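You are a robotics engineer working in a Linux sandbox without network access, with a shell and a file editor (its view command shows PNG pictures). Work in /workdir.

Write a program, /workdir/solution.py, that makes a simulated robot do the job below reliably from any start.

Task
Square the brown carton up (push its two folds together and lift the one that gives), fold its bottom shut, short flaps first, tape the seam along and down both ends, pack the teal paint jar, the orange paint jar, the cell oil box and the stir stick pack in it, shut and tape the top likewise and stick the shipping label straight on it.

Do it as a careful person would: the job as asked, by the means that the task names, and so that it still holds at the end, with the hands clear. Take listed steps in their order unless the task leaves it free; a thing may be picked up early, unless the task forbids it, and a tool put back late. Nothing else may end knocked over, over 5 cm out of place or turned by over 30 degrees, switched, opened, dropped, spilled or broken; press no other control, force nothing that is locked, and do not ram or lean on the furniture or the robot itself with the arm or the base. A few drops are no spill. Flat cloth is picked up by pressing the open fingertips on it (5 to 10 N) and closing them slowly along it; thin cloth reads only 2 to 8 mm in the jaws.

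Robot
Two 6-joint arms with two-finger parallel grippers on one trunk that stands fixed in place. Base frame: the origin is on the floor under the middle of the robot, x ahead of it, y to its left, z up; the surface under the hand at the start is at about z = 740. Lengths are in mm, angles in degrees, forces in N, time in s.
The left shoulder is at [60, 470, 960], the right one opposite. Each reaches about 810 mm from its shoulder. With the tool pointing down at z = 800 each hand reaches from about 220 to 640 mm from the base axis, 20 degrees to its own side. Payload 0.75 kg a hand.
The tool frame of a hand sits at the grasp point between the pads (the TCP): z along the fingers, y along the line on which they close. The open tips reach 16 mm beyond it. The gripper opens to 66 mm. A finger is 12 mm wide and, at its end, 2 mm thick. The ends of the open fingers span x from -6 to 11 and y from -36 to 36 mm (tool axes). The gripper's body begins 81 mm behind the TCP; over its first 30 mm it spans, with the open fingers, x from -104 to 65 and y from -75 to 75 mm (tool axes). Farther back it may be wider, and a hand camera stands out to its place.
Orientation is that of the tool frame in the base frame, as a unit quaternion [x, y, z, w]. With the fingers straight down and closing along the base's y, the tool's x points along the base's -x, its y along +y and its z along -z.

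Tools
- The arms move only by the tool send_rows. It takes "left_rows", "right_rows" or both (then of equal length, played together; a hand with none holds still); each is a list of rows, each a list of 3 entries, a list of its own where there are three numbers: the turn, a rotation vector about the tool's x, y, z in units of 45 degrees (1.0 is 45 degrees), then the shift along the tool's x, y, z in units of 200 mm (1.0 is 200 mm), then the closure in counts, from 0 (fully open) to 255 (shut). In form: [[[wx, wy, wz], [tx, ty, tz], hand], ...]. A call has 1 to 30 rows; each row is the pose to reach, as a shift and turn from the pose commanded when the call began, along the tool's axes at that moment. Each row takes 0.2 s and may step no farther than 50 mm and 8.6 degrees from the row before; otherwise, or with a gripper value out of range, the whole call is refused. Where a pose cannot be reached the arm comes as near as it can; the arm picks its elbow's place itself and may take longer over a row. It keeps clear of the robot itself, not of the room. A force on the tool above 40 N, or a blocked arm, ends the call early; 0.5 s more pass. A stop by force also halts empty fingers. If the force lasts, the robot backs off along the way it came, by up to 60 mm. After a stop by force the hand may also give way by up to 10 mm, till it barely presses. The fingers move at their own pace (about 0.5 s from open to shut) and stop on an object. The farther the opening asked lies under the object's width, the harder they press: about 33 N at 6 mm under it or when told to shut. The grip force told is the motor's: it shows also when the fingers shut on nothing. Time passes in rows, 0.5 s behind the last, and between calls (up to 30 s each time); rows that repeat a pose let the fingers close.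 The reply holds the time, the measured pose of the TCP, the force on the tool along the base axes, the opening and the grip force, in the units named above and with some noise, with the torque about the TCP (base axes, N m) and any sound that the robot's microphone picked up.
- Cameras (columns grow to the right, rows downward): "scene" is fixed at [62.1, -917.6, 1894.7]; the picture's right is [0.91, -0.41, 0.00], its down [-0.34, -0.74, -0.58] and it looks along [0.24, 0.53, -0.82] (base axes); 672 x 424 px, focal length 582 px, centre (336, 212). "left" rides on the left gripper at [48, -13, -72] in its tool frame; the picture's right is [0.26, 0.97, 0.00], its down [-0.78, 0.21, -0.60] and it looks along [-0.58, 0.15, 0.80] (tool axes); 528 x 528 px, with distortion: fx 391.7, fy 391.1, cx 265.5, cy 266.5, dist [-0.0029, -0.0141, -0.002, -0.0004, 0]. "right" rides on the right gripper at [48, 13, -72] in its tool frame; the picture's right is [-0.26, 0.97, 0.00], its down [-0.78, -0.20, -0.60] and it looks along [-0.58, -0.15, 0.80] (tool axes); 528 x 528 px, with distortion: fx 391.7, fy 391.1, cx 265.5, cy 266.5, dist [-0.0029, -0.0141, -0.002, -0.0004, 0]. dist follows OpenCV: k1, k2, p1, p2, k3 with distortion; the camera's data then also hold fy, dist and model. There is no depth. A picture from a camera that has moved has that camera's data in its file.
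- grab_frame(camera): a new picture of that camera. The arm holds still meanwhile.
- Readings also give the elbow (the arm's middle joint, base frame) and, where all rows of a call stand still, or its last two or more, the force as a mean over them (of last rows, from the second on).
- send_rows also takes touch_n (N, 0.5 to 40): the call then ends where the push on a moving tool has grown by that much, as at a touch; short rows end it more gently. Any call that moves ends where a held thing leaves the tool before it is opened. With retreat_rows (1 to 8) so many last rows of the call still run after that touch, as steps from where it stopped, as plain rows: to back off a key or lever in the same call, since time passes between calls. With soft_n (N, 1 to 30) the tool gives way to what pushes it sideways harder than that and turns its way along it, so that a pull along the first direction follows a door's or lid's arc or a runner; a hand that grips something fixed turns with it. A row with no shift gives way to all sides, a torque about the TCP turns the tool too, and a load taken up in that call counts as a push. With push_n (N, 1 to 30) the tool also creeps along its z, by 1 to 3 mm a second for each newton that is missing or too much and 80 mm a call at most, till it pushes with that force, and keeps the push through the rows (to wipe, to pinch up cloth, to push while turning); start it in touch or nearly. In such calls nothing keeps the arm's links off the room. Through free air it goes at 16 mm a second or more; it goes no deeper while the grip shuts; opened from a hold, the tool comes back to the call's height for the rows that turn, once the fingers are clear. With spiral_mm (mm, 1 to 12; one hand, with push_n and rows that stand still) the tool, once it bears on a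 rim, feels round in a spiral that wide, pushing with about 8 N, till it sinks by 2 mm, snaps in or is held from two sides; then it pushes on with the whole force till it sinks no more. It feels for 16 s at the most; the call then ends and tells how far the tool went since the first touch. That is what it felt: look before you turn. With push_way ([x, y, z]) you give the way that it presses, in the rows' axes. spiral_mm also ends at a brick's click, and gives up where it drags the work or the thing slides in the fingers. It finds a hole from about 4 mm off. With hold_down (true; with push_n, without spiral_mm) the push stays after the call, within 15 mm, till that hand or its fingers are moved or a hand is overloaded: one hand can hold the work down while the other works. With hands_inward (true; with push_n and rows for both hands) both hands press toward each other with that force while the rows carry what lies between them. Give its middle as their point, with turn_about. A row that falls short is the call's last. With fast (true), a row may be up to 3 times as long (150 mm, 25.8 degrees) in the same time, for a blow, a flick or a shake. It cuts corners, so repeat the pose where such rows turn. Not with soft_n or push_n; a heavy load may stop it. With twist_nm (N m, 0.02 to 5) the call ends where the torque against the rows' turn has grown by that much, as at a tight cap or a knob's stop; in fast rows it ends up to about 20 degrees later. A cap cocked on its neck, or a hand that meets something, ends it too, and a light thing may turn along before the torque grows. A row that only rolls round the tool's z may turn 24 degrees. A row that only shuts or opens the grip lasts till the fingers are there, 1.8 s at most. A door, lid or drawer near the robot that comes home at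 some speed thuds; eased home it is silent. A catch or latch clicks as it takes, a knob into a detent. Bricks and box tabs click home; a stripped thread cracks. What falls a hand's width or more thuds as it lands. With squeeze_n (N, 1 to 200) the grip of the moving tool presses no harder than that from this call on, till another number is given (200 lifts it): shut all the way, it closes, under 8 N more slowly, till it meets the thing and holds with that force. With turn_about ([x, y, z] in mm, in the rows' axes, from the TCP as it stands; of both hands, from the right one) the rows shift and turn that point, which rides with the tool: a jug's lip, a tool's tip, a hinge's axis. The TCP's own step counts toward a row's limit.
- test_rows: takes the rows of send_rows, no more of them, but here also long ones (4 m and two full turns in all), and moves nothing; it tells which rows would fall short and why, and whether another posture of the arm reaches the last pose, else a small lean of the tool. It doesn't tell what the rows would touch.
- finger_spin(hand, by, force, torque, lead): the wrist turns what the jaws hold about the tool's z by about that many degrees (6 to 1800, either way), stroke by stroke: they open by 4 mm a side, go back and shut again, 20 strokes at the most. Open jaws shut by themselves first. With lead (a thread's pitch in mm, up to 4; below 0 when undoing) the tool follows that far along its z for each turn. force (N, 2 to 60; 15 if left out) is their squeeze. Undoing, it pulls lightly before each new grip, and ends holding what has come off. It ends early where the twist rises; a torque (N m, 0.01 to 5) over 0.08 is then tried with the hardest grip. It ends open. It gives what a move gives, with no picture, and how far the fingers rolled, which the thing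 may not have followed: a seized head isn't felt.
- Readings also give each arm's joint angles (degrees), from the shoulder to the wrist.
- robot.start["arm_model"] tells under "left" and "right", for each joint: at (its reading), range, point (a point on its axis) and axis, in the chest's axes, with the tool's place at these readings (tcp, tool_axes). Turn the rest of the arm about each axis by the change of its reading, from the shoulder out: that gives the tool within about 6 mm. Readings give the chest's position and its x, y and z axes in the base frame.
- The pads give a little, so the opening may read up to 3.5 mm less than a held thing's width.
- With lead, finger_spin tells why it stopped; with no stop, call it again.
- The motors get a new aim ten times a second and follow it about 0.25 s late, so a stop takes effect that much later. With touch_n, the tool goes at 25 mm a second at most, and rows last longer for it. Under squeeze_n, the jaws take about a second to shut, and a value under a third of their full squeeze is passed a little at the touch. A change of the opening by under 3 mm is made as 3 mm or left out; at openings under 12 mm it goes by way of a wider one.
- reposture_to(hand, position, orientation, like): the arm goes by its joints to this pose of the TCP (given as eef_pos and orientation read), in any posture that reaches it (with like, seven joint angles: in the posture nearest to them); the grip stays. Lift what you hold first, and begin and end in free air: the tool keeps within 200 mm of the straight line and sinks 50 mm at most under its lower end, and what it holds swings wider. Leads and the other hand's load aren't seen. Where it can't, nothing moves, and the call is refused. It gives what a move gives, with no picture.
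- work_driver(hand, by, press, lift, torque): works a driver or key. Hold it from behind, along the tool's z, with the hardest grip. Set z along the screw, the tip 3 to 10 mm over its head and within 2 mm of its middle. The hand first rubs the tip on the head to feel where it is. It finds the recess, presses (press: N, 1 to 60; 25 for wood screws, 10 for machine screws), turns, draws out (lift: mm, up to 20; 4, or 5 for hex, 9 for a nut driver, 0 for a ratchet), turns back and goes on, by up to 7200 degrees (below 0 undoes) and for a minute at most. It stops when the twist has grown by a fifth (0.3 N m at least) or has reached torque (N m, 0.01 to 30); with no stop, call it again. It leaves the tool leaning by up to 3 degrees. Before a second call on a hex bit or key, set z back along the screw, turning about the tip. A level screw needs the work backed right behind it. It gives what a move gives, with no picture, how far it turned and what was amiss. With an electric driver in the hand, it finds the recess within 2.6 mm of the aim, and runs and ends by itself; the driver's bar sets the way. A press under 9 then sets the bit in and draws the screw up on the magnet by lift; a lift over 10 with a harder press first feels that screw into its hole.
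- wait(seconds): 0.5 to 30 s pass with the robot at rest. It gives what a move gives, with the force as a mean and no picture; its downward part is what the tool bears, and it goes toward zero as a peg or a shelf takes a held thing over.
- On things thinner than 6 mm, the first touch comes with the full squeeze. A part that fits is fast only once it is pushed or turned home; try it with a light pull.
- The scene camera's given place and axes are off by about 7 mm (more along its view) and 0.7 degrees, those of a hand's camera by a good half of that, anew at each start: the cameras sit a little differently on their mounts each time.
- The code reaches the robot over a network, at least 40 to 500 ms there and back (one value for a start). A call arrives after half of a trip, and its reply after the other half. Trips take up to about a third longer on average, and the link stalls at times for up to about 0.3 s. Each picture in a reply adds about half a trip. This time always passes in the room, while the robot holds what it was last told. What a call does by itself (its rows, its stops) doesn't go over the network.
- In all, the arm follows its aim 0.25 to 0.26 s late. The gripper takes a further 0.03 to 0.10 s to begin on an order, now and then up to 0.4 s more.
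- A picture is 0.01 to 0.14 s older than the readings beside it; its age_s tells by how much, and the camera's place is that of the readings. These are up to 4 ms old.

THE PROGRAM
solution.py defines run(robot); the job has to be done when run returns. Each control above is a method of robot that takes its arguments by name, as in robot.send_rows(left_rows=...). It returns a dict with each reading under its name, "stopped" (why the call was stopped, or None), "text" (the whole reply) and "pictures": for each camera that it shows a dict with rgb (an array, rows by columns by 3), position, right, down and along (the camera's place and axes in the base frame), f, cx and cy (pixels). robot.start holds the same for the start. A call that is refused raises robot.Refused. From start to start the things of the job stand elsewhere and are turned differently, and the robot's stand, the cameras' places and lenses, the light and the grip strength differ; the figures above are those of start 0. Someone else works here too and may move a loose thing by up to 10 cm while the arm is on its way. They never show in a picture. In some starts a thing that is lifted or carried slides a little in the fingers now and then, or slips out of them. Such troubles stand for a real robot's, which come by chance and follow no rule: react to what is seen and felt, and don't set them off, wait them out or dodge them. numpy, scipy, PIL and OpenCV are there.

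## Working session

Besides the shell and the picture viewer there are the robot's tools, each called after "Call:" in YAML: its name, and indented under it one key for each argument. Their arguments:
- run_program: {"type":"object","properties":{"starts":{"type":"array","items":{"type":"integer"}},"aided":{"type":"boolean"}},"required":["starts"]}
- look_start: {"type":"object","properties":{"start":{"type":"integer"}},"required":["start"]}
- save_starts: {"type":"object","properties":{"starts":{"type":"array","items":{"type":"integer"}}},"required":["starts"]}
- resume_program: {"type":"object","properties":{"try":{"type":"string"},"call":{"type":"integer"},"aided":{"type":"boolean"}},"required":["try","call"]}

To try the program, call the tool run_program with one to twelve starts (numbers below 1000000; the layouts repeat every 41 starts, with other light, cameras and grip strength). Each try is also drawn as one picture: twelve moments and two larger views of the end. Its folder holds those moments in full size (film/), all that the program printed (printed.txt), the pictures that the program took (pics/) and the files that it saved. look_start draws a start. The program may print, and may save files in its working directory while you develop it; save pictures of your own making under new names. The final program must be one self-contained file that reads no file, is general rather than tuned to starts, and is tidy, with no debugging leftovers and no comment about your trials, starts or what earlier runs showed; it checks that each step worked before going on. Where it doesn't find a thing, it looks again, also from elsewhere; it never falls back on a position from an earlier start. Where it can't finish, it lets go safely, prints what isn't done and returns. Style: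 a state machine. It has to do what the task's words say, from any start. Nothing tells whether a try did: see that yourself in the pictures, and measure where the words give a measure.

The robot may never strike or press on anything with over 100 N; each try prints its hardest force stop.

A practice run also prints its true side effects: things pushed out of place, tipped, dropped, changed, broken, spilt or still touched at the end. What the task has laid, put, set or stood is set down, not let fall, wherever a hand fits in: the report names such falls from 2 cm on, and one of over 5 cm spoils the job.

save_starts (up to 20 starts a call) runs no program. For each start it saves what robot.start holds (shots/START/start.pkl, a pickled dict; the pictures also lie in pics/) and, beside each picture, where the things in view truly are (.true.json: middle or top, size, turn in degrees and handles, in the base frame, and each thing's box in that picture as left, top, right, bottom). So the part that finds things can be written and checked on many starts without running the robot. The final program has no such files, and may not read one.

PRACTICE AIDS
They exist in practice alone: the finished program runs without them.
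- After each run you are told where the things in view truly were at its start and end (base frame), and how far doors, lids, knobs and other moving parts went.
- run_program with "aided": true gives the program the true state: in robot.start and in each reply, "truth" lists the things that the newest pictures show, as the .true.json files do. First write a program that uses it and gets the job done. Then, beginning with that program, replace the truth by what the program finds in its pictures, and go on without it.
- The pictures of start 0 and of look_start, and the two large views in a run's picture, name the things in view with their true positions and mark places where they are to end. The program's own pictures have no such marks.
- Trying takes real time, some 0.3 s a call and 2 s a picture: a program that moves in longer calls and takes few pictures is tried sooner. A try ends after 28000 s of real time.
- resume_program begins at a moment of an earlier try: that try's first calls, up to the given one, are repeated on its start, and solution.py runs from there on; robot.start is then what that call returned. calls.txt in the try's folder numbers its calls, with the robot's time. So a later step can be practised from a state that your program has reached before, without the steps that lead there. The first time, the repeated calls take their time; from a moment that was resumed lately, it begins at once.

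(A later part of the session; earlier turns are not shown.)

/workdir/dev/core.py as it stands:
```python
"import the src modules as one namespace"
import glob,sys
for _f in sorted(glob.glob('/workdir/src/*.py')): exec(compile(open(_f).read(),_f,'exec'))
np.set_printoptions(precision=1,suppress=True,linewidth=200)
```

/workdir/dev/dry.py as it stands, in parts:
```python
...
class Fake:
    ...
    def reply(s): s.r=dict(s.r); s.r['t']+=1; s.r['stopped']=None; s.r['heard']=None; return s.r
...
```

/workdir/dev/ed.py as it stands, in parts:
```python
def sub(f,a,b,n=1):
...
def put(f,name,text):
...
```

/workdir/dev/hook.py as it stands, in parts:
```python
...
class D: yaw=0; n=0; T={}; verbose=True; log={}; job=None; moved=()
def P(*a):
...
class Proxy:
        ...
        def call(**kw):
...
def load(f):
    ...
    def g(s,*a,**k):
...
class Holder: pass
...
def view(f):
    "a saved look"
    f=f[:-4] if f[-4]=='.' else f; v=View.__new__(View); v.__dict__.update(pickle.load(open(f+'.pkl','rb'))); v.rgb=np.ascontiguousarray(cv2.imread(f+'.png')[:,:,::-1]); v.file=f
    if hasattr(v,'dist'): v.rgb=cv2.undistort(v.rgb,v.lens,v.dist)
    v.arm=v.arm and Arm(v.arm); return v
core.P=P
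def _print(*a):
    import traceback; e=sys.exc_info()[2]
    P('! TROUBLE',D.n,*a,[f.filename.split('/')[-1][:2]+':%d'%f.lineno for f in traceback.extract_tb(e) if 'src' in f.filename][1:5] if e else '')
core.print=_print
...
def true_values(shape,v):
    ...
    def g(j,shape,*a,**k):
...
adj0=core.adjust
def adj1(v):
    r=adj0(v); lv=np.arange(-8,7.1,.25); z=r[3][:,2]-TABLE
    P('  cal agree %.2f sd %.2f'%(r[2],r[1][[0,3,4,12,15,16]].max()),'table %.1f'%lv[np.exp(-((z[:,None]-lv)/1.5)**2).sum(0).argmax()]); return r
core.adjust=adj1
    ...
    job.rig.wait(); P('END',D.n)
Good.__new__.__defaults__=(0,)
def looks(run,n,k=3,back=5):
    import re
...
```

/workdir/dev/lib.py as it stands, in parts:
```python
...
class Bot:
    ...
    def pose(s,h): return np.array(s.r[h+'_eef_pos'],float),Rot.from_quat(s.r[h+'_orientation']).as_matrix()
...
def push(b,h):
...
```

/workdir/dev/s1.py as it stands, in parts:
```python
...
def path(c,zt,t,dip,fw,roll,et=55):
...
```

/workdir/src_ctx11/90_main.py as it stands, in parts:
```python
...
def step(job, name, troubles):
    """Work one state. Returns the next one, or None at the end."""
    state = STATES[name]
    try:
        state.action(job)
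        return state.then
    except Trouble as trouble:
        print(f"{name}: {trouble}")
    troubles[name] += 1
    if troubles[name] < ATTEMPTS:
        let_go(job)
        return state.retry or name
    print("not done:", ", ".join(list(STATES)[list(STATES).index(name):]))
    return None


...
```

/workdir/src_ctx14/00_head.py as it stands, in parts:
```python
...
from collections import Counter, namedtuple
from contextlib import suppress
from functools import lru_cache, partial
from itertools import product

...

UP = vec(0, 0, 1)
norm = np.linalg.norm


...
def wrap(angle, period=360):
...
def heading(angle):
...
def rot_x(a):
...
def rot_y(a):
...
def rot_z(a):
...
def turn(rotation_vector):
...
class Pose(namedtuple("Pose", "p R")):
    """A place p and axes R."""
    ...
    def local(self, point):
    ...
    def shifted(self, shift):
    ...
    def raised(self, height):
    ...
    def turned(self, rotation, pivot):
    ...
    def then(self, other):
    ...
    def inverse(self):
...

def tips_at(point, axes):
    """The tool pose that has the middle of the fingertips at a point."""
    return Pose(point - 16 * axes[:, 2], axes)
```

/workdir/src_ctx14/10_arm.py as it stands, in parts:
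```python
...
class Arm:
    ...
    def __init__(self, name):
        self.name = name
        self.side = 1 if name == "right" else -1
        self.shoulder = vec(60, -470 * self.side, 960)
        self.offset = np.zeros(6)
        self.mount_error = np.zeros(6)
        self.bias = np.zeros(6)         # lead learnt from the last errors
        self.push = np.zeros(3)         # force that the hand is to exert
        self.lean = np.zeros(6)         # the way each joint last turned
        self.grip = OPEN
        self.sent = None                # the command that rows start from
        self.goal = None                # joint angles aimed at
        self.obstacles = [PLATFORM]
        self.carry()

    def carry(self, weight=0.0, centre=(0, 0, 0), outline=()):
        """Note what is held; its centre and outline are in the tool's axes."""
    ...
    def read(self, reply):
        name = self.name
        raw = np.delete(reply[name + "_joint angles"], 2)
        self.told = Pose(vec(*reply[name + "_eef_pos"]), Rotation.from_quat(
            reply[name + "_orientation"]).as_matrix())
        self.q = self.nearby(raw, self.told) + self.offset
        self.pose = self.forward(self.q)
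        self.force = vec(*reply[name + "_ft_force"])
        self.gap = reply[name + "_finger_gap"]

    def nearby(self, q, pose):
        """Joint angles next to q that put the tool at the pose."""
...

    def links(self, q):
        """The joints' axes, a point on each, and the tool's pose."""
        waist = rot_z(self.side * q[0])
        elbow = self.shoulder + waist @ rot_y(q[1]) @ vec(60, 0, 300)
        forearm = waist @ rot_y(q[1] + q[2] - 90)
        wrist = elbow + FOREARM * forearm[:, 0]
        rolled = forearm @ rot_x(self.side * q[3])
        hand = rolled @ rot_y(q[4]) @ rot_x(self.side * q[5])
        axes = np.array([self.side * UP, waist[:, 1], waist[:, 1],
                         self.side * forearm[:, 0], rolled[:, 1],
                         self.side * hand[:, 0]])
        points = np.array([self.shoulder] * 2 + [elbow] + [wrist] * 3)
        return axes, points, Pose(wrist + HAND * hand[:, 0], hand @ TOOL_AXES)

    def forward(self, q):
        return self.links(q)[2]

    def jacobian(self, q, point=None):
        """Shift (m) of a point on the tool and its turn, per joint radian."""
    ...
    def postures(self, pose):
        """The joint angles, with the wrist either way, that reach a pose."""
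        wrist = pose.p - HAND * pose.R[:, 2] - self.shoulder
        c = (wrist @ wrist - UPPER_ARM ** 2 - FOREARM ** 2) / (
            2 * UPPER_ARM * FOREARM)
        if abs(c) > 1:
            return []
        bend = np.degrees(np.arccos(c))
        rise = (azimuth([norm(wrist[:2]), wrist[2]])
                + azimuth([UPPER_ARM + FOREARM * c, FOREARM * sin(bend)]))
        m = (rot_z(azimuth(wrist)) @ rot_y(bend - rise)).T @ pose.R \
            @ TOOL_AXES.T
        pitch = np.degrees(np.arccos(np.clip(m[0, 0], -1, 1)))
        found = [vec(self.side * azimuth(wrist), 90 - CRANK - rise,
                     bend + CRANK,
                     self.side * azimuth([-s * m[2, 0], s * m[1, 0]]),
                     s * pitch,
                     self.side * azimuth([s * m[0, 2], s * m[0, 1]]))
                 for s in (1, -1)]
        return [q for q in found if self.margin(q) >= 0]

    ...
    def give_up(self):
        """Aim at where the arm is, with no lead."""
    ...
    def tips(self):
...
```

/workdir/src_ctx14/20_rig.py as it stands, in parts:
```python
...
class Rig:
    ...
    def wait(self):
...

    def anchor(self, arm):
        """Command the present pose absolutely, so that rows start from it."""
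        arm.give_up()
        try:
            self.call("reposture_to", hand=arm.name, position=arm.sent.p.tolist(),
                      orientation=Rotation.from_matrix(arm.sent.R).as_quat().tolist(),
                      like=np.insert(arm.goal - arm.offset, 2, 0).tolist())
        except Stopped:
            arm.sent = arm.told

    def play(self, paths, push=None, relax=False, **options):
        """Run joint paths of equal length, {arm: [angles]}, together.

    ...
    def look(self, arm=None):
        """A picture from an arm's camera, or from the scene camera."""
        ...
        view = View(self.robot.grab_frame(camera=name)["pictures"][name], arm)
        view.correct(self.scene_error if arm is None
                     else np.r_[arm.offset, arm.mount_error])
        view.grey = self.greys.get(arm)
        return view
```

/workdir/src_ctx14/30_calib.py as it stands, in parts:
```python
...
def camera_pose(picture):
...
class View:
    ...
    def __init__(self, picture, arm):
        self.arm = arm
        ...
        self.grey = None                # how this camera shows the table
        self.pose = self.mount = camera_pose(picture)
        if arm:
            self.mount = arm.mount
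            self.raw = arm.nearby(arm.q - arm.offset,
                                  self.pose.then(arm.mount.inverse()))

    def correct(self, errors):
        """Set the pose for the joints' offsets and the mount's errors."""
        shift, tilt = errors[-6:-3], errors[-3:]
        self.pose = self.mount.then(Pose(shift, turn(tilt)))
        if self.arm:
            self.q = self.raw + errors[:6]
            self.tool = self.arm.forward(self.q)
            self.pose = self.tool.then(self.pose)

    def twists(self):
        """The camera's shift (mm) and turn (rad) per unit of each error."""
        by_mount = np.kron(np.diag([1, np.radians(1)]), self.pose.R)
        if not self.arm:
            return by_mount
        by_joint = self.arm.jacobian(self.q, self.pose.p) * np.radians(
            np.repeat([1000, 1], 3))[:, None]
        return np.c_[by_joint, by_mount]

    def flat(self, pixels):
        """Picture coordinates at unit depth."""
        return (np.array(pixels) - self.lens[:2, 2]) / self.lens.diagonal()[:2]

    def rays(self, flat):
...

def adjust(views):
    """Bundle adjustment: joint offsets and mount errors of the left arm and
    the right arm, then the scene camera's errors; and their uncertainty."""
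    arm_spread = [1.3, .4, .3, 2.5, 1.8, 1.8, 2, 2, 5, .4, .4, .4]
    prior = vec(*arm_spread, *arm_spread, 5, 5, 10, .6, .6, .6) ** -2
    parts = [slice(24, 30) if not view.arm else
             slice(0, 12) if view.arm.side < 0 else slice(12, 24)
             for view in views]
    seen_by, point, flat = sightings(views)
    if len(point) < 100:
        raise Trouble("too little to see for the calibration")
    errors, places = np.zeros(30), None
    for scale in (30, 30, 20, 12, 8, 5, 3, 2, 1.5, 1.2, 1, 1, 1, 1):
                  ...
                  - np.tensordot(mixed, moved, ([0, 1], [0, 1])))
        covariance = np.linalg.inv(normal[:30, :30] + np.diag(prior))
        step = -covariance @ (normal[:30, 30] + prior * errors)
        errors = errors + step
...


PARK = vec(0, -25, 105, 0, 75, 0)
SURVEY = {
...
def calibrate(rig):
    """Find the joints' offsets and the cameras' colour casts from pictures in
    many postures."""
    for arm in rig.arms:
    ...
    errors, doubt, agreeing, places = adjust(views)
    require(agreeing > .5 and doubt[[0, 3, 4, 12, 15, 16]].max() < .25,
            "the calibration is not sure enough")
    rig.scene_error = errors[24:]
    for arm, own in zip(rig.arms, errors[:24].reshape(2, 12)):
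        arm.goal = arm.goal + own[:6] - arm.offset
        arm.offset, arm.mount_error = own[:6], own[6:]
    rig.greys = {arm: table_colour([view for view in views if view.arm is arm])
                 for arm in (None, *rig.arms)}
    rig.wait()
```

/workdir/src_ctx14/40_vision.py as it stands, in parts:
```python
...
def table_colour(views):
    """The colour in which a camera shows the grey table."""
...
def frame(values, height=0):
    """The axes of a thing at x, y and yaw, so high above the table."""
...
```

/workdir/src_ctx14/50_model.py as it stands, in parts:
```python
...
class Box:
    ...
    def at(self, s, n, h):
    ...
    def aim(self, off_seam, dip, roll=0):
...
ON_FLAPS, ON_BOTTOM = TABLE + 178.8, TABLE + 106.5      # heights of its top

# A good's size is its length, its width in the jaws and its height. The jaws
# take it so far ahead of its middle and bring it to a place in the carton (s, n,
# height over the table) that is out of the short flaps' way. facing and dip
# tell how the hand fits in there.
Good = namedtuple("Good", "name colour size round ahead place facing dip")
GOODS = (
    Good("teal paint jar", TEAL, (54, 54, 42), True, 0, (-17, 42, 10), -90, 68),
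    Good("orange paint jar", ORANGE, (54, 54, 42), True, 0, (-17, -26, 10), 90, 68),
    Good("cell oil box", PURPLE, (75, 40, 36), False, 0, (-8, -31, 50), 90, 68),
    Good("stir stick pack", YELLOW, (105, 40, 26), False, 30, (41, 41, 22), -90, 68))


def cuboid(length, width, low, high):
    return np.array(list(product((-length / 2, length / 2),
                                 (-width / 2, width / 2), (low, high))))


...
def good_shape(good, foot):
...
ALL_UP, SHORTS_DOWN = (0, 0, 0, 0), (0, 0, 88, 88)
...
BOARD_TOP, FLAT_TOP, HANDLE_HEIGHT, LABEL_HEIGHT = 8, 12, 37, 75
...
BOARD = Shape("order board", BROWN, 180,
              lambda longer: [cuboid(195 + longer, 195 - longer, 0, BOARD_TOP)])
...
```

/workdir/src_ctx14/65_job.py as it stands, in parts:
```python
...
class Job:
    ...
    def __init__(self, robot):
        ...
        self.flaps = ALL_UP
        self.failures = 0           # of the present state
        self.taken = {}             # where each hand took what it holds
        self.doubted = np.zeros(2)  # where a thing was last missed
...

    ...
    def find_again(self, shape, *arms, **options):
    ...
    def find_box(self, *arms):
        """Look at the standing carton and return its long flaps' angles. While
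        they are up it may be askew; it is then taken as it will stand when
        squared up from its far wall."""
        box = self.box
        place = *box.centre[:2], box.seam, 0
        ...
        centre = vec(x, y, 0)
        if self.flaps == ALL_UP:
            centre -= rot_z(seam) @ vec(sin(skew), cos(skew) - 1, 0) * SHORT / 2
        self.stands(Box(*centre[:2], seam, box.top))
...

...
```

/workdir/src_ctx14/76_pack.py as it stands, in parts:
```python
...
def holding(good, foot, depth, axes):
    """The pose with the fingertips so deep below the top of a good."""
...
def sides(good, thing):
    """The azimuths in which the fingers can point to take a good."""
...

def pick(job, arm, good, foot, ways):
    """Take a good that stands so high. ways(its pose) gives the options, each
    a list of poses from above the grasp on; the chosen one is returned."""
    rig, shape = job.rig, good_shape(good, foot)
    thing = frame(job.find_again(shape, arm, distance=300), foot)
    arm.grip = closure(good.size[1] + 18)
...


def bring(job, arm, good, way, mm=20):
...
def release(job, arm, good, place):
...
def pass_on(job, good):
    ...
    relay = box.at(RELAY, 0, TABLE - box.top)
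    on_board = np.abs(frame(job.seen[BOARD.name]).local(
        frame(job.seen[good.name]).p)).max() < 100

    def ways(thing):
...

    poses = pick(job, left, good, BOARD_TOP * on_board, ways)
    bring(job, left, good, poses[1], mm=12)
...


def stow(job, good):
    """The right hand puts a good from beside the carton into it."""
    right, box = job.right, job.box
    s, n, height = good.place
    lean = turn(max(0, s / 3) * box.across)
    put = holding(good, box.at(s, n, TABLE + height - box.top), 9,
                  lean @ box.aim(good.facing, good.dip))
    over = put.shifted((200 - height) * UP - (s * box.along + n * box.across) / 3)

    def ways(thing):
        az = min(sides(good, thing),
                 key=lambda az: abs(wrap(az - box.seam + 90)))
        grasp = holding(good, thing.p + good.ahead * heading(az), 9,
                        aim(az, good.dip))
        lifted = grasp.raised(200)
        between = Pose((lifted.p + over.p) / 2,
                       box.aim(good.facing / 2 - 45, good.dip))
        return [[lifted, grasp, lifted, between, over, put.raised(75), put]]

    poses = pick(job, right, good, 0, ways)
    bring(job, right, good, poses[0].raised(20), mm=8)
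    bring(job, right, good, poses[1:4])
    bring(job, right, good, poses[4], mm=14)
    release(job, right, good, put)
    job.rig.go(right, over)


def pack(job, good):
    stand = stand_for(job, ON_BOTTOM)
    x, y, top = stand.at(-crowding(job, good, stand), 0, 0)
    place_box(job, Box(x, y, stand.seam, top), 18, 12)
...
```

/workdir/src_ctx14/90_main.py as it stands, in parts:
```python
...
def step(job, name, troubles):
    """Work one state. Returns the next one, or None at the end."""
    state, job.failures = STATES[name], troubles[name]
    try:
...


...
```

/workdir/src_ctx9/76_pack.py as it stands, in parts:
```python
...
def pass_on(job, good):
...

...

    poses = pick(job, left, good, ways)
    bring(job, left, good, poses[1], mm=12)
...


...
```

```bash
cd /workdir/dev && python3 - <<'E'
from ed import *
sub('00','from contextlib import suppress\n','from contextlib import suppress\nfrom copy import copy\n')
sub('00','''def tips_at(point, axes):''','''def displacement(errors, pivot=vec(400, -200, TABLE)):
    """A shift by the first three errors after a turn by the next three."""
    return Pose(np.zeros(3), np.eye(3)).turned(
        turn(errors[3:6]), pivot).shifted(errors[:3])


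def tips_at(point, axes):''')
sub('10','''        self.offset = np.zeros(6)
        self.mount_error = np.zeros(6)
''','')
sub('10','''        self.carry()

''','''        self.correct(np.zeros(18))
        self.carry()

    def correct(self, errors):
        """Allow for six errors each of its stand, joints and camera mount."""
        self.errors, self.offset = errors, errors[6:12]
        self.stand = displacement(errors)

''')
sub('10','''        self.told = Pose(vec(*reply[name + "_eef_pos"]), Rotation.from_quat(
            reply[name + "_orientation"]).as_matrix())
''','''        self.told = self.stand.then(Pose(
            reply[name + "_eef_pos"],
            Rotation.from_quat(reply[name + "_orientation"]).as_matrix()))
''')
put('10','Arm.links','''
    def links(self, q):
        """The joints' axes, a point on each, and the tool's pose."""
        shoulder = self.stand.at(self.shoulder)
        waist = self.stand.R @ rot_z(self.side * q[0])
        elbow = shoulder + waist @ rot_y(q[1]) @ vec(60, 0, 300)
        forearm = waist @ rot_y(q[1] + q[2] - 90)
        wrist = elbow + FOREARM * forearm[:, 0]
        rolled = forearm @ rot_x(self.side * q[3])
        hand = rolled @ rot_y(q[4]) @ rot_x(self.side * q[5])
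        axes = np.array([self.side * waist[:, 2], waist[:, 1], waist[:, 1],
                         self.side * forearm[:, 0], rolled[:, 1],
                         self.side * hand[:, 0]])
        points = np.array([shoulder] * 2 + [elbow] + [wrist] * 3)
        return axes, points, Pose(wrist + HAND * hand[:, 0], hand @ TOOL_AXES)
''')
sub('10','''        wrist = pose.p - HAND * pose.R[:, 2] - self.shoulder
''','''        pose = self.stand.inverse().then(pose)
        wrist = pose.p - HAND * pose.R[:, 2] - self.shoulder
''')
put('20','Rig.anchor','''
    def anchor(self, arm):
        """Command the present pose absolutely, so that rows start from it."""
        arm.give_up()
        place, axes = arm.stand.inverse().then(arm.sent)
        try:
            self.call("reposture_to", hand=arm.name, position=place.tolist(),
                      orientation=Rotation.from_matrix(axes).as_quat().tolist(),
                      like=np.insert(arm.goal - arm.offset, 2, 0).tolist())
        except Stopped:
            arm.sent = arm.told
''')
sub('20','''        view.correct(self.scene_error if arm is None
                     else np.r_[arm.offset, arm.mount_error])
''','''        view.correct(arm.errors if arm else self.scene_error)
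''')
sub('30','''        self.pose = self.mount = camera_pose(picture)
        if arm:
            self.mount = arm.mount
            self.raw = arm.nearby(arm.q - arm.offset,
                                  self.pose.then(arm.mount.inverse()))
''','''        self.told = camera_pose(picture)
        if arm:
            self.model = copy(arm)
            self.raw = arm.nearby(arm.q - arm.offset, arm.stand.then(
                self.told).then(arm.mount.inverse()))
''')
put('30','View.correct','''
    def correct(self, errors):
        """Set the pose for the errors of the scene camera or of the arm."""
        if self.arm:
            self.model.correct(errors)
            self.q = self.raw + self.model.offset
            self.pose = self.model.forward(self.q).then(self.model.mount).then(
                displacement(errors[12:], np.zeros(3)))
        else:
            self.pose = displacement(errors).then(self.told)
''')
put('30','View.twists','''
    def twists(self):
        """The camera's shift (mm) and turn (rad) per unit of each error."""
        units = np.repeat([1, np.radians(1)], 3)
        by_stand = np.eye(6)
        by_stand[:3, 3:] = np.cross(self.pose.p - MIDDLE, np.eye(3))
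        if not self.arm:
            return by_stand * units
        by_joint = self.model.jacobian(self.q, self.pose.p) * np.radians(
            np.repeat([1000, 1], 3))[:, None]
        return np.c_[by_stand * units, by_joint,
                     np.kron(np.eye(2), self.pose.R) * units]
''')
sub('00','pivot=vec(400, -200, TABLE)','pivot=MIDDLE')
sub('00','UP = vec(0, 0, 1)\n','UP = vec(0, 0, 1)\nMIDDLE = vec(400, -200, TABLE)      # of the work on the table\n')
sub('30','''    """Bundle adjustment: joint offsets and mount errors of the left arm and
    the right arm, then the scene camera's errors; and their uncertainty."""
    arm_spread = [1.3, .4, .3, 2.5, 1.8, 1.8, 2, 2, 5, .4, .4, .4]
    prior = vec(*arm_spread, *arm_spread, 5, 5, 10, .6, .6, .6) ** -2
    parts = [slice(24, 30) if not view.arm else
             slice(0, 12) if view.arm.side < 0 else slice(12, 24)
             for view in views]
''','''    """Bundle adjustment: the errors of the left arm, the right arm and the
    scene camera, their uncertainty, the share of the sightings that agree, and
    the places of the spots."""
    prior = vec(*ARM_SPREAD, *ARM_SPREAD, 15, 15, 15, .6, .6, .6) ** -2
    parts = [slice(36, 42) if not view.arm else
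             slice(0, 18) if view.arm.side < 0 else slice(18, 36)
             for view in views]
''')
sub('30','def adjust(views):','''ARM_SPREAD = (5, 5, 5, .3, .3, .01, 1.3, .4, .3, 2.5, 1.8, 1.8, 2, 2, 5, .4, .4, .4)
LEVELS = (0, 8, 34, 75)     # of the table and of printed tops on it


def adjust(views):''')
sub('30','np.zeros(30), None','np.zeros(42), None')
sub('30','6, 30))','6, 42))')
sub('30','normal[:30, :30]','normal[:-1, :-1]')
sub('30','normal[:30, 30]','normal[:-1, -1]')
sub('30','''PARK = vec(''','''def levelling(places):
    """The displacement that brings the most places to their known levels."""
    def merit(errors):
        heights = displacement(errors).at(places)[:, 2:] - TABLE
        return (np.sqrt(np.exp(-((heights - LEVELS) / 1.5) ** 2).sum(0)).sum()
                - 2 * errors[3:] @ errors[3:])

    tilts = np.linspace(-.7, .7, 15)
    return max((vec(0, 0, *errors, 0) for errors in product(
        np.linspace(-8, 8, 33), tilts, tilts)), key=merit)


PARK = vec(''')
sub('30','''doubt[[0, 3, 4, 12, 15, 16]]''','doubt[[6, 9, 10, 24, 27, 28]]')
sub('30','''    rig.scene_error = errors[24:]
    for arm, own in zip(rig.arms, errors[:24].reshape(2, 12)):
        arm.goal = arm.goal + own[:6] - arm.offset
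        arm.offset, arm.mount_error = own[:6], own[6:]
    rig.greys = {arm: table_colour([view for view in views if view.arm is arm])
                 for arm in (None, *rig.arms)}
    rig.wait()
''','''    level = levelling(places)
    rig.scene_error = errors[36:] + level
    for arm, own in zip(rig.arms, errors[:36].reshape(2, 18)):
        arm.correct(own + np.pad(level, (0, 12)))
    rig.greys = {arm: table_colour([view for view in views if view.arm is arm])
                 for arm in (None, *rig.arms)}
    rig.wait()
    for arm in rig.arms:
        rig.anchor(arm)
''')
sub('30','''Find the joints' offsets and the cameras' colour casts from pictures in
    many postures.''','''Find the arms' errors and the cameras' colour casts from pictures in many
    postures.''')
sub('/workdir/dev/hook.py',"""    r=adj0(v); lv=np.arange(-8,7.1,.25); z=r[3][:,2]-TABLE
    P('  cal agree %.2f sd %.2f'%(r[2],r[1][[0,3,4,12,15,16]].max()),'table %.1f'%lv[np.exp(-((z[:,None]-lv)/1.5)**2).sum(0).argmax()]); return r""","""    r=adj0(v)
    P('  cal agree %.2f sd %.2f'%(r[2],r[1][[6,9,10,24,27,28]].max()),'level',levelling(r[3])[2:5].round(1)); return r""")
sub('/workdir/dev/hook.py',"""    v.arm=v.arm and Arm(v.arm); return v""","""    v.arm=v.arm and Arm(v.arm)
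    if hasattr(v,'mount'):
        v.told=v.mount
        if v.arm: v.model=Arm(v.arm.name); v.model.mount=v.mount
    return v""")
E
cat > /tmp/ev.py <<'E'
import sys,re; sys.path.insert(0,'/workdir/dev')
from hook import *
np.set_printoptions(linewidth=200,suppress=True,precision=2)
out={}
for d,(V,S) in pickle.load(open('/tmp/S.pkl','rb')).items():
    for v in V:
        v.told=v.mount
        if v.arm: v.model=Arm(v.arm.name); v.model.mount=v.mount
    core.sightings=lambda v:S
    e,sd,ag,pl=adj0(V); lv=levelling(pl)
    out[d]={'left':e[:18]+np.pad(lv,(0,12)),'right':e[18:36]+np.pad(lv,(0,12)),None:e[36:]+lv}
    print(d[-3:],'%.2f %.2f'%(ag,sd[[6,9,10,24,27,28]].max()),lv[2:5],out[d]['left'][[2,3,4,7,8]],out[d]['right'][[2,3,4,7,8]])
pickle.dump(out,open('/tmp/new.pkl','wb'))
E
time python3 /tmp/ev.py
```

```text
109 0.85 0.33 [-1.  -0.1  0.2] [ 0.3  -0.13  0.08  0.14 -0.37] [-2.34 -0.05  0.33 -0.05 -0.52]
115 0.86 0.32 [-0.5  0.1  0.1] [-0.5   0.18 -0.1   0.39 -0.22] [-0.5  -0.02  0.26 -0.02 -0.03]
116 0.84 0.31 [-1.   0.1 -0.2] [-5.8   0.21  0.02  0.15 -0.35] [ 4.23 -0.01 -0.49  0.38  0.18]
t82 0.86 0.31 [ 1.  -0.1 -0.1] [ 4.1   0.02 -0.51  0.54  0.23] [-2.36 -0.18  0.32 -0.18 -0.2 ]
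t84 0.85 0.31 [ 2.  -0.1 -0.1] [ 5.11 -0.02 -0.4   0.51  0.18] [-0.41 -0.17  0.08  0.    0.04]
t86 0.86 0.32 [1.5 0.  0.2] [ 2.61 -0.02  0.06 -0.01  0.39] [ 0.04 -0.14  0.28 -0.35  0.77]
t87 0.87 0.31 [1.  0.1 0. ] [-1.38  0.1   0.36 -0.27  0.25] [ 3.35  0.14 -0.36  0.53  0.04]
t92 0.84 0.31 [ 4.5 -0.2 -0.1] [ 9.01 -0.42 -0.37  0.87 -0.05] [-0.08 -0.03  0.05  0.53 -0.87]
t95 0.86 0.31 [-1.   0.   0.4] [ 0.37 -0.04  0.12 -0.05  0.1 ] [-3.1   0.01  0.69 -0.4  -0.43]
t99 0.84 0.31 [ 2.   0.2 -0.1] [ 3.34 -0.01 -0.28  0.33  0.15] [ 2.32  0.24 -0.09  0.23  0.16]
107 0.85 0.31 [-3.   0.2  0.5] [-3.92  0.12  0.7  -0.52 -0.14] [-1.8   0.26  0.33 -0.25  0.06]
110 0.83 0.32 [ 3.   0.  -0.2] [ 3.19 -0.06 -0.37  0.34  0.29] [ 4.36  0.16 -0.12  0.27 -0.01]
114 0.82 0.31 [-3.   0.   0.2] [-1.61  0.17 -0.07 -0.07  0.03] [-4.63  0.    0.57 -0.59 -0.23]
118 0.81 0.32 [0.5 0.  0.1] [-1.51  0.04  0.21 -0.09 -0.02] [ 1.77 -0.   -0.05  0.26 -0.05]
t85 0.85 0.31 [1.5 0.2 0.1] [ 0.68  0.04 -0.05  0.4  -0.33] [ 0.67  0.28  0.32 -0.15  0.04]
t88 0.86 0.31 [1.  0.1 0. ] [-1.45  0.11  0.25 -0.13  0.06] [ 3.67  0.11 -0.34  0.22  0.38]
t92 0.82 0.31 [ 4.  -0.2 -0.2] [ 8.02 -0.41 -0.47  0.82 -0.04] [-0.19 -0.04 -0.07  0.6  -0.91]
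t93 0.85 0.31 [ 1.5 -0.2  0.1] [ 3.38 -0.32  0.03  0.25 -0.27] [ 0.46 -0.03  0.1  -0.16  0.14]
t97 0.84 0.32 [ 1.5 -0.1  0.1] [ 3.04  0.01 -0.21  0.33  0.46] [-0.12 -0.11  0.25 -0.19  0.32]
t99 0.86 0.31 [ 3.   0.  -0.1] [ 4.65 -0.23 -0.27  0.43  0.07] [ 2.95  0.08 -0.1   0.18  0.2 ]
real	0m15.951s
user	0m22.297s
sys	0m0.217s
```

```bash
cd /workdir/dev && sed -i 's/doubt\[\[6, 9, 10, 24, 27, 28\]\]/doubt[[9, 10, 27, 28]]/' ../src/30_calib.py && sed -i 's/\[\[6,9,10,24,27,28\]\]/[[9,10,27,28]]/' hook.py && cat > /tmp/ev2.py <<'E'
import sys,re; sys.path.insert(0,'/workdir/dev')
from hook import *
np.set_printoptions(linewidth=200,suppress=True,precision=1)
H={}; XY={}
for d,E in pickle.load(open('/tmp/new.pkl','rb')).items():
    o={}; A={n:Arm(n) for n in('left','right')}; L=open(d+'/log.txt').read()
    for n in A: A[n].correct(E[n])
    for n,k,v in load(d+'/states.bin'):
        j,_,T,_=pickle.loads(v)
        for a in j.rig.arms:
            if a.push[2]<-9.5 and a.pose.R[2,2]<-.97:
                top={'clear space':8,'bring carton':12.5,'press label':106.5}.get(j.state); m=A[a.name]
                if top: o.setdefault(j.state[:2]+a.name[0],[]).append([a.tips[2]-740-top,m.forward(a.q-a.offset+m.offset).at((0,0,16))[2]-740-top])
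    xy={}
    for m in re.finditer(r'(con) #(\d+) (orange|cell o|stir s|tape g) q\S+ \[(\S+) (\S+) (\S+)\]|(loc) #(\d+) (label ) q\S+ \[(\S+) (\S+) (\S+)\] d',L):
        _,n,nm,*x=[g for g in m.groups() if g]; v=[v for v in looks(os.path.basename(d),int(n),2,1) if v.arm][-1]
        sh={'tape g':GUN,'label ':LABEL}.get(nm) or good_shape([g for g in GOODS if g.name.startswith(nm)][0],8*(v.arm.name=='left'))
        fr=sh._replace(parts=lambda r:[p+r*UP for p in sh.parts()]); D.T={t['name']:t for t in v.truth}; t=true_values(sh,[0]*3)
        if t is None: continue
        a=fit(fr,[*map(float,x),0],[v],20,99); v.correct(E[v.arm.name]); b=fit(fr,a.values,[v],20,99)
        if a.quality<.6: continue
        k=v.arm.name[0]+{'tape g':'gun','label ':'label'}.get(nm,'good'); o.setdefault(k,[]).append([a.values[3],b.values[3]]); xy.setdefault(k,[]).append([a.values[:2]-t[:2],b.values[:2]-t[:2]])
    for k,x in o.items(): H.setdefault(k,[]).append(np.median(x,0))
    if 'rgood' in xy:
        for k,x in xy.items(): XY.setdefault(k,[]).append((np.median(x,0)-np.median(xy['rgood'],0)).ravel())
for k,x in list(H.items())+list(XY.items()): print(k,len(x),np.mean(x,0),np.std(x,0))
E
time python3 /tmp/ev2.py
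```

```text
cll 18 [-0.7  0.1] [1.9 0.6]
brr 17 [-0.4  0.2] [1.8 0.5]
rgun 18 [1.3 2. ] [2.2 1. ]
lgood 17 [-1.6 -0.9] [2.5 1.5]
rgood 17 [-1.9 -1.1] [2.2 0.9]
prr 13 [-2.3 -1.1] [1.3 0.5]
clr 1 [0.5 0.9] [0. 0.]
rgun 17 [0.4 1.2 1.4 1.1] [4.  1.  3.1 0.7]
lgood 17 [-0.6 -0.2 -0.5  0. ] [1.4 1.  0.9 0.7]
rgood 17 [0. 0. 0. 0.] [0. 0. 0. 0.]
real	0m7.343s
user	0m7.148s
sys	0m0.391s
```

```bash
cd /workdir/dev && python3 - <<'E'
from ed import *
sub('65','''        if self.flaps == ALL_UP:
''','''        if self.flaps == ALL_UP and box.top == ON_FLAPS:
''')
sub('65','''While
        they are up it may be askew; it is then taken as it will stand when
        squared up from its far wall."""''','''As an
        open tube it may be askew; it is then taken as it will stand when
        squared up from its far wall."""''')
sub('65','''        self.failures = 0           # of the present state
''','')
sub('90','state, job.failures = STATES[name], troubles[name]','state = STATES[name]')
s=open('/workdir/src/50_model.py').read(); a=s.index("# A good's size"); b=s.index('def cuboid')
open('/workdir/src/50_model.py','w').write(s[:a]+'''# A good's size is its length, its width in the jaws and its height. The jaws
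# take it so far ahead of its middle, at a dip, and come to a place in the carton
# (s, n, height over the table) that leaves it out of the short flaps' way. The
# hand fits in there at FITTING_DIP, facing the nearer long wall.
Good = namedtuple("Good", "name colour size round ahead dip place")
GOODS = (
    Good("teal paint jar", TEAL, (54, 54, 42), True, 0, 68, (-15, 42, 11)),
    Good("orange paint jar", ORANGE, (54, 54, 42), True, 0, 68, (-15, -28, 11)),
    Good("cell oil box", PURPLE, (75, 40, 36), False, 0, 68, (-4, -33, 50)),
    Good("stir stick pack", YELLOW, (105, 40, 26), False, 40, 86, (44, 50, 36)))
FITTING_DIP = 68


'''+s[b:])
put('76','stow','''
def stow(job, good):
    """The right hand puts a good from beside the carton into it."""
    right, box = job.right, job.box
    s, n, height = good.place
    facing, high = -90 * np.sign(n), 246 - good.size[2]
    lean = turn(max(0, s / 3.5) * box.across)
    put = holding(good, box.at(s, n, TABLE + height - box.top), 12,
                  lean @ box.aim(facing, FITTING_DIP))
    over = put.shifted((high - height) * UP - (s * box.along + n * box.across) / 3)

    def ways(thing):
        az = min(sides(good, thing),
                 key=lambda az: abs(wrap(az - box.seam + 90)))
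        grasp = holding(good, thing.p + good.ahead * heading(az), 12,
                        aim(az, good.dip))
        lifted = Pose(grasp.p + high * UP, aim(az, FITTING_DIP))
        between = Pose((lifted.p + over.p) / 2, box.aim(facing / 2 - 45, FITTING_DIP))
        return [[lifted, grasp, lifted, between, over, put.raised(75), put]]

    poses = pick(job, right, good, ways)
    bring(job, right, good, poses[0].raised(20), mm=8)
    bring(job, right, good, poses[1:4])
    bring(job, right, good, poses[4], mm=14)
    release(job, right, good, put)
    job.rig.go(right, over)
''')
sub('76','''def pick(job, arm, good, foot, ways):
    """Take a good that stands so high. ways(its pose) gives the options, each
    a list of poses from above the grasp on; the chosen one is returned."""
    rig, shape = job.rig, good_shape(good, foot)
''','''def footing(job, good):
    """The height of what a good stands on."""
    place = frame(job.seen[BOARD.name]).local(frame(job.seen[good.name]).p)
    return BOARD_TOP if np.abs(place).max() < 100 else 0


def pick(job, arm, good, ways):
    """Take a good. ways(its pose) gives the options, each a list of poses from
    above the grasp on; the chosen one is returned."""
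    rig, foot = job.rig, footing(job, good)
    shape = good_shape(good, foot)
''')
sub('76','''    on_board = np.abs(frame(job.seen[BOARD.name]).local(
        frame(job.seen[good.name]).p)).max() < 100
''','')
sub('76','pick(job, left, good, BOARD_TOP * on_board, ways)','pick(job, left, good, ways)')
sub('76','''def pack(job, good):
''','''def pack(job, good):
    job.find_again(good_shape(good, footing(job, good)), job.left, distance=300)
''')
sub('/workdir/dev/hook.py','Good.__new__.__defaults__=(0,)\n','')
E
sed -n 60,200p dry2.py
```

```text
Job.locate=loc
def one(s):
    G.path=str(np.rint(SITES[s]['flat']).astype(int)) if os.environ.get('V') else ''
    T=layouts.layout(s); S=SITES[s]; G.edge=max(S['e']+12,228); G.calls=G.pics=0; G.low={}
    t=T.get('red tape gun') or dict(handles=[[358,-620,777]],yaw=0)
    G.true={'flat carton':vec(*S['flat']),'order board':vec(*S['board'],5),'label':vec(*S['label']),'tape gun':vec(*GUNS.get(str(s),[G.edge+130,min(-540,placed(FLAT,vec(*S['flat']))[1][:,1].min()-205),0]))}
    for g,p in zip(GOODS,((-50,55),(50,55),(-65,-45),(38,-45))): G.true[g.name]=vec(*frame(S['board']).at((*p,0))[:2],S['board'][2]+90*('oil' in g.name))
    j=G.job=Job(Fake()); j.seen=dict(G.true); err=''
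    for a in j.rig.arms: a.goal=a.q=PARK; a.sent=a.command(PARK)
    G.state='survey'
    while G.state and G.state!=UNTIL:
        try: STATES[G.state].action(j)
        except Exception as e: err=f'FAIL {G.state}: {e!r} '+str([(f.filename.split('/')[-1][:2],f.lineno) for f in traceback.extract_tb(e.__traceback__)][1:4]); break
        G.state=STATES[G.state].then
    return f'{s} x{j.spot[0]:.0f} c{G.calls} p{G.pics} '+' '.join(f"{a}:{b}={v:.0f}" for (a,b),v in G.low.items())+' '+err+G.path
if __name__=='__main__':
    a=sys.argv[1:]; UNTIL=None
    if a[:1]==['-u']: UNTIL=a[1]; a=a[2:]
    import multiprocessing as mp
    with mp.Pool(2) as p:
        for l in p.imap(one,[int(x) for x in a] or range(41)): print(l,flush=True)
```

```bash
cd /workdir/dev && time python3 dry2.py 2>&1 | cut -c1-210
```

```text
0 x357 c602 p161  
1 x350 c584 p158  
2 x350 c600 p161  
3 x411 c602 p161  
4 x402 c599 p161 squeeze49:rgun=16 roll_over68:rgun=16 
5 x357 c603 p164  
6 x350 c575 p157 open_cart105:rgun=19 
7 x350 c567 p154  
8 x350 c582 p158  
9 x357 c610 p164  
10 x360 c601 p166 open_cart105:rgun=12 squeeze49:rgun=8 roll_over68:rgun=9 roll_over69:rgun=13 
11 x357 c584 p158  
12 x354 c590 p158  
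13 x402 c602 p161 squeeze49:rgun=8 roll_over68:rgun=9 roll_over69:rgun=14 
14 x350 c590 p158  
15 x350 c593 p163 open_cart105:rgun=6 press_fol54:rgun=19 
16 x350 c592 p161  
17 x354 c603 p164  
18 x402 c602 p161  
19 x351 c600 p161  
20 x411 c602 p161 roll_over69:lgoods=4 
21 x360 c575 p157  
22 x381 c585 p160 squeeze49:rgun=9 roll_over68:rgun=9 
23 x354 c592 p161  
24 x357 c614 p167  
25 x360 c610 p164 squeeze49:rgun=8 roll_over68:rgun=9 
26 x360 c600 p161  
27 x354 c600 p161  
28 x405 c593 p163 open_cart105:rgun=17 press_fol54:rgun=20 roll_over68:rgun=20 
29 x411 c591 p158  
30 x415 c608 p164 open_cart105:rgun=8 roll_over68:rgun=15 
31 x369 c620 p165  
32 x354 c603 p166 open_cart105:rgun=6 press_fol54:rgun=19 
33 x350 c620 p167  
34 x351 c639 p171  
35 x369 c576 p157  
36 x354 c592 p164 open_cart105:rgun=11 squeeze49:rgun=18 roll_over68:rgun=17 roll_over69:rgun=15 
37 x369 c576 p157  
38 x402 c592 p161 squeeze49:rgun=14 roll_over68:rgun=15 
39 x363 c575 p157  
40 x369 c593 p161  
real	2m17.926s
user	4m27.727s
sys	0m0.054s
```

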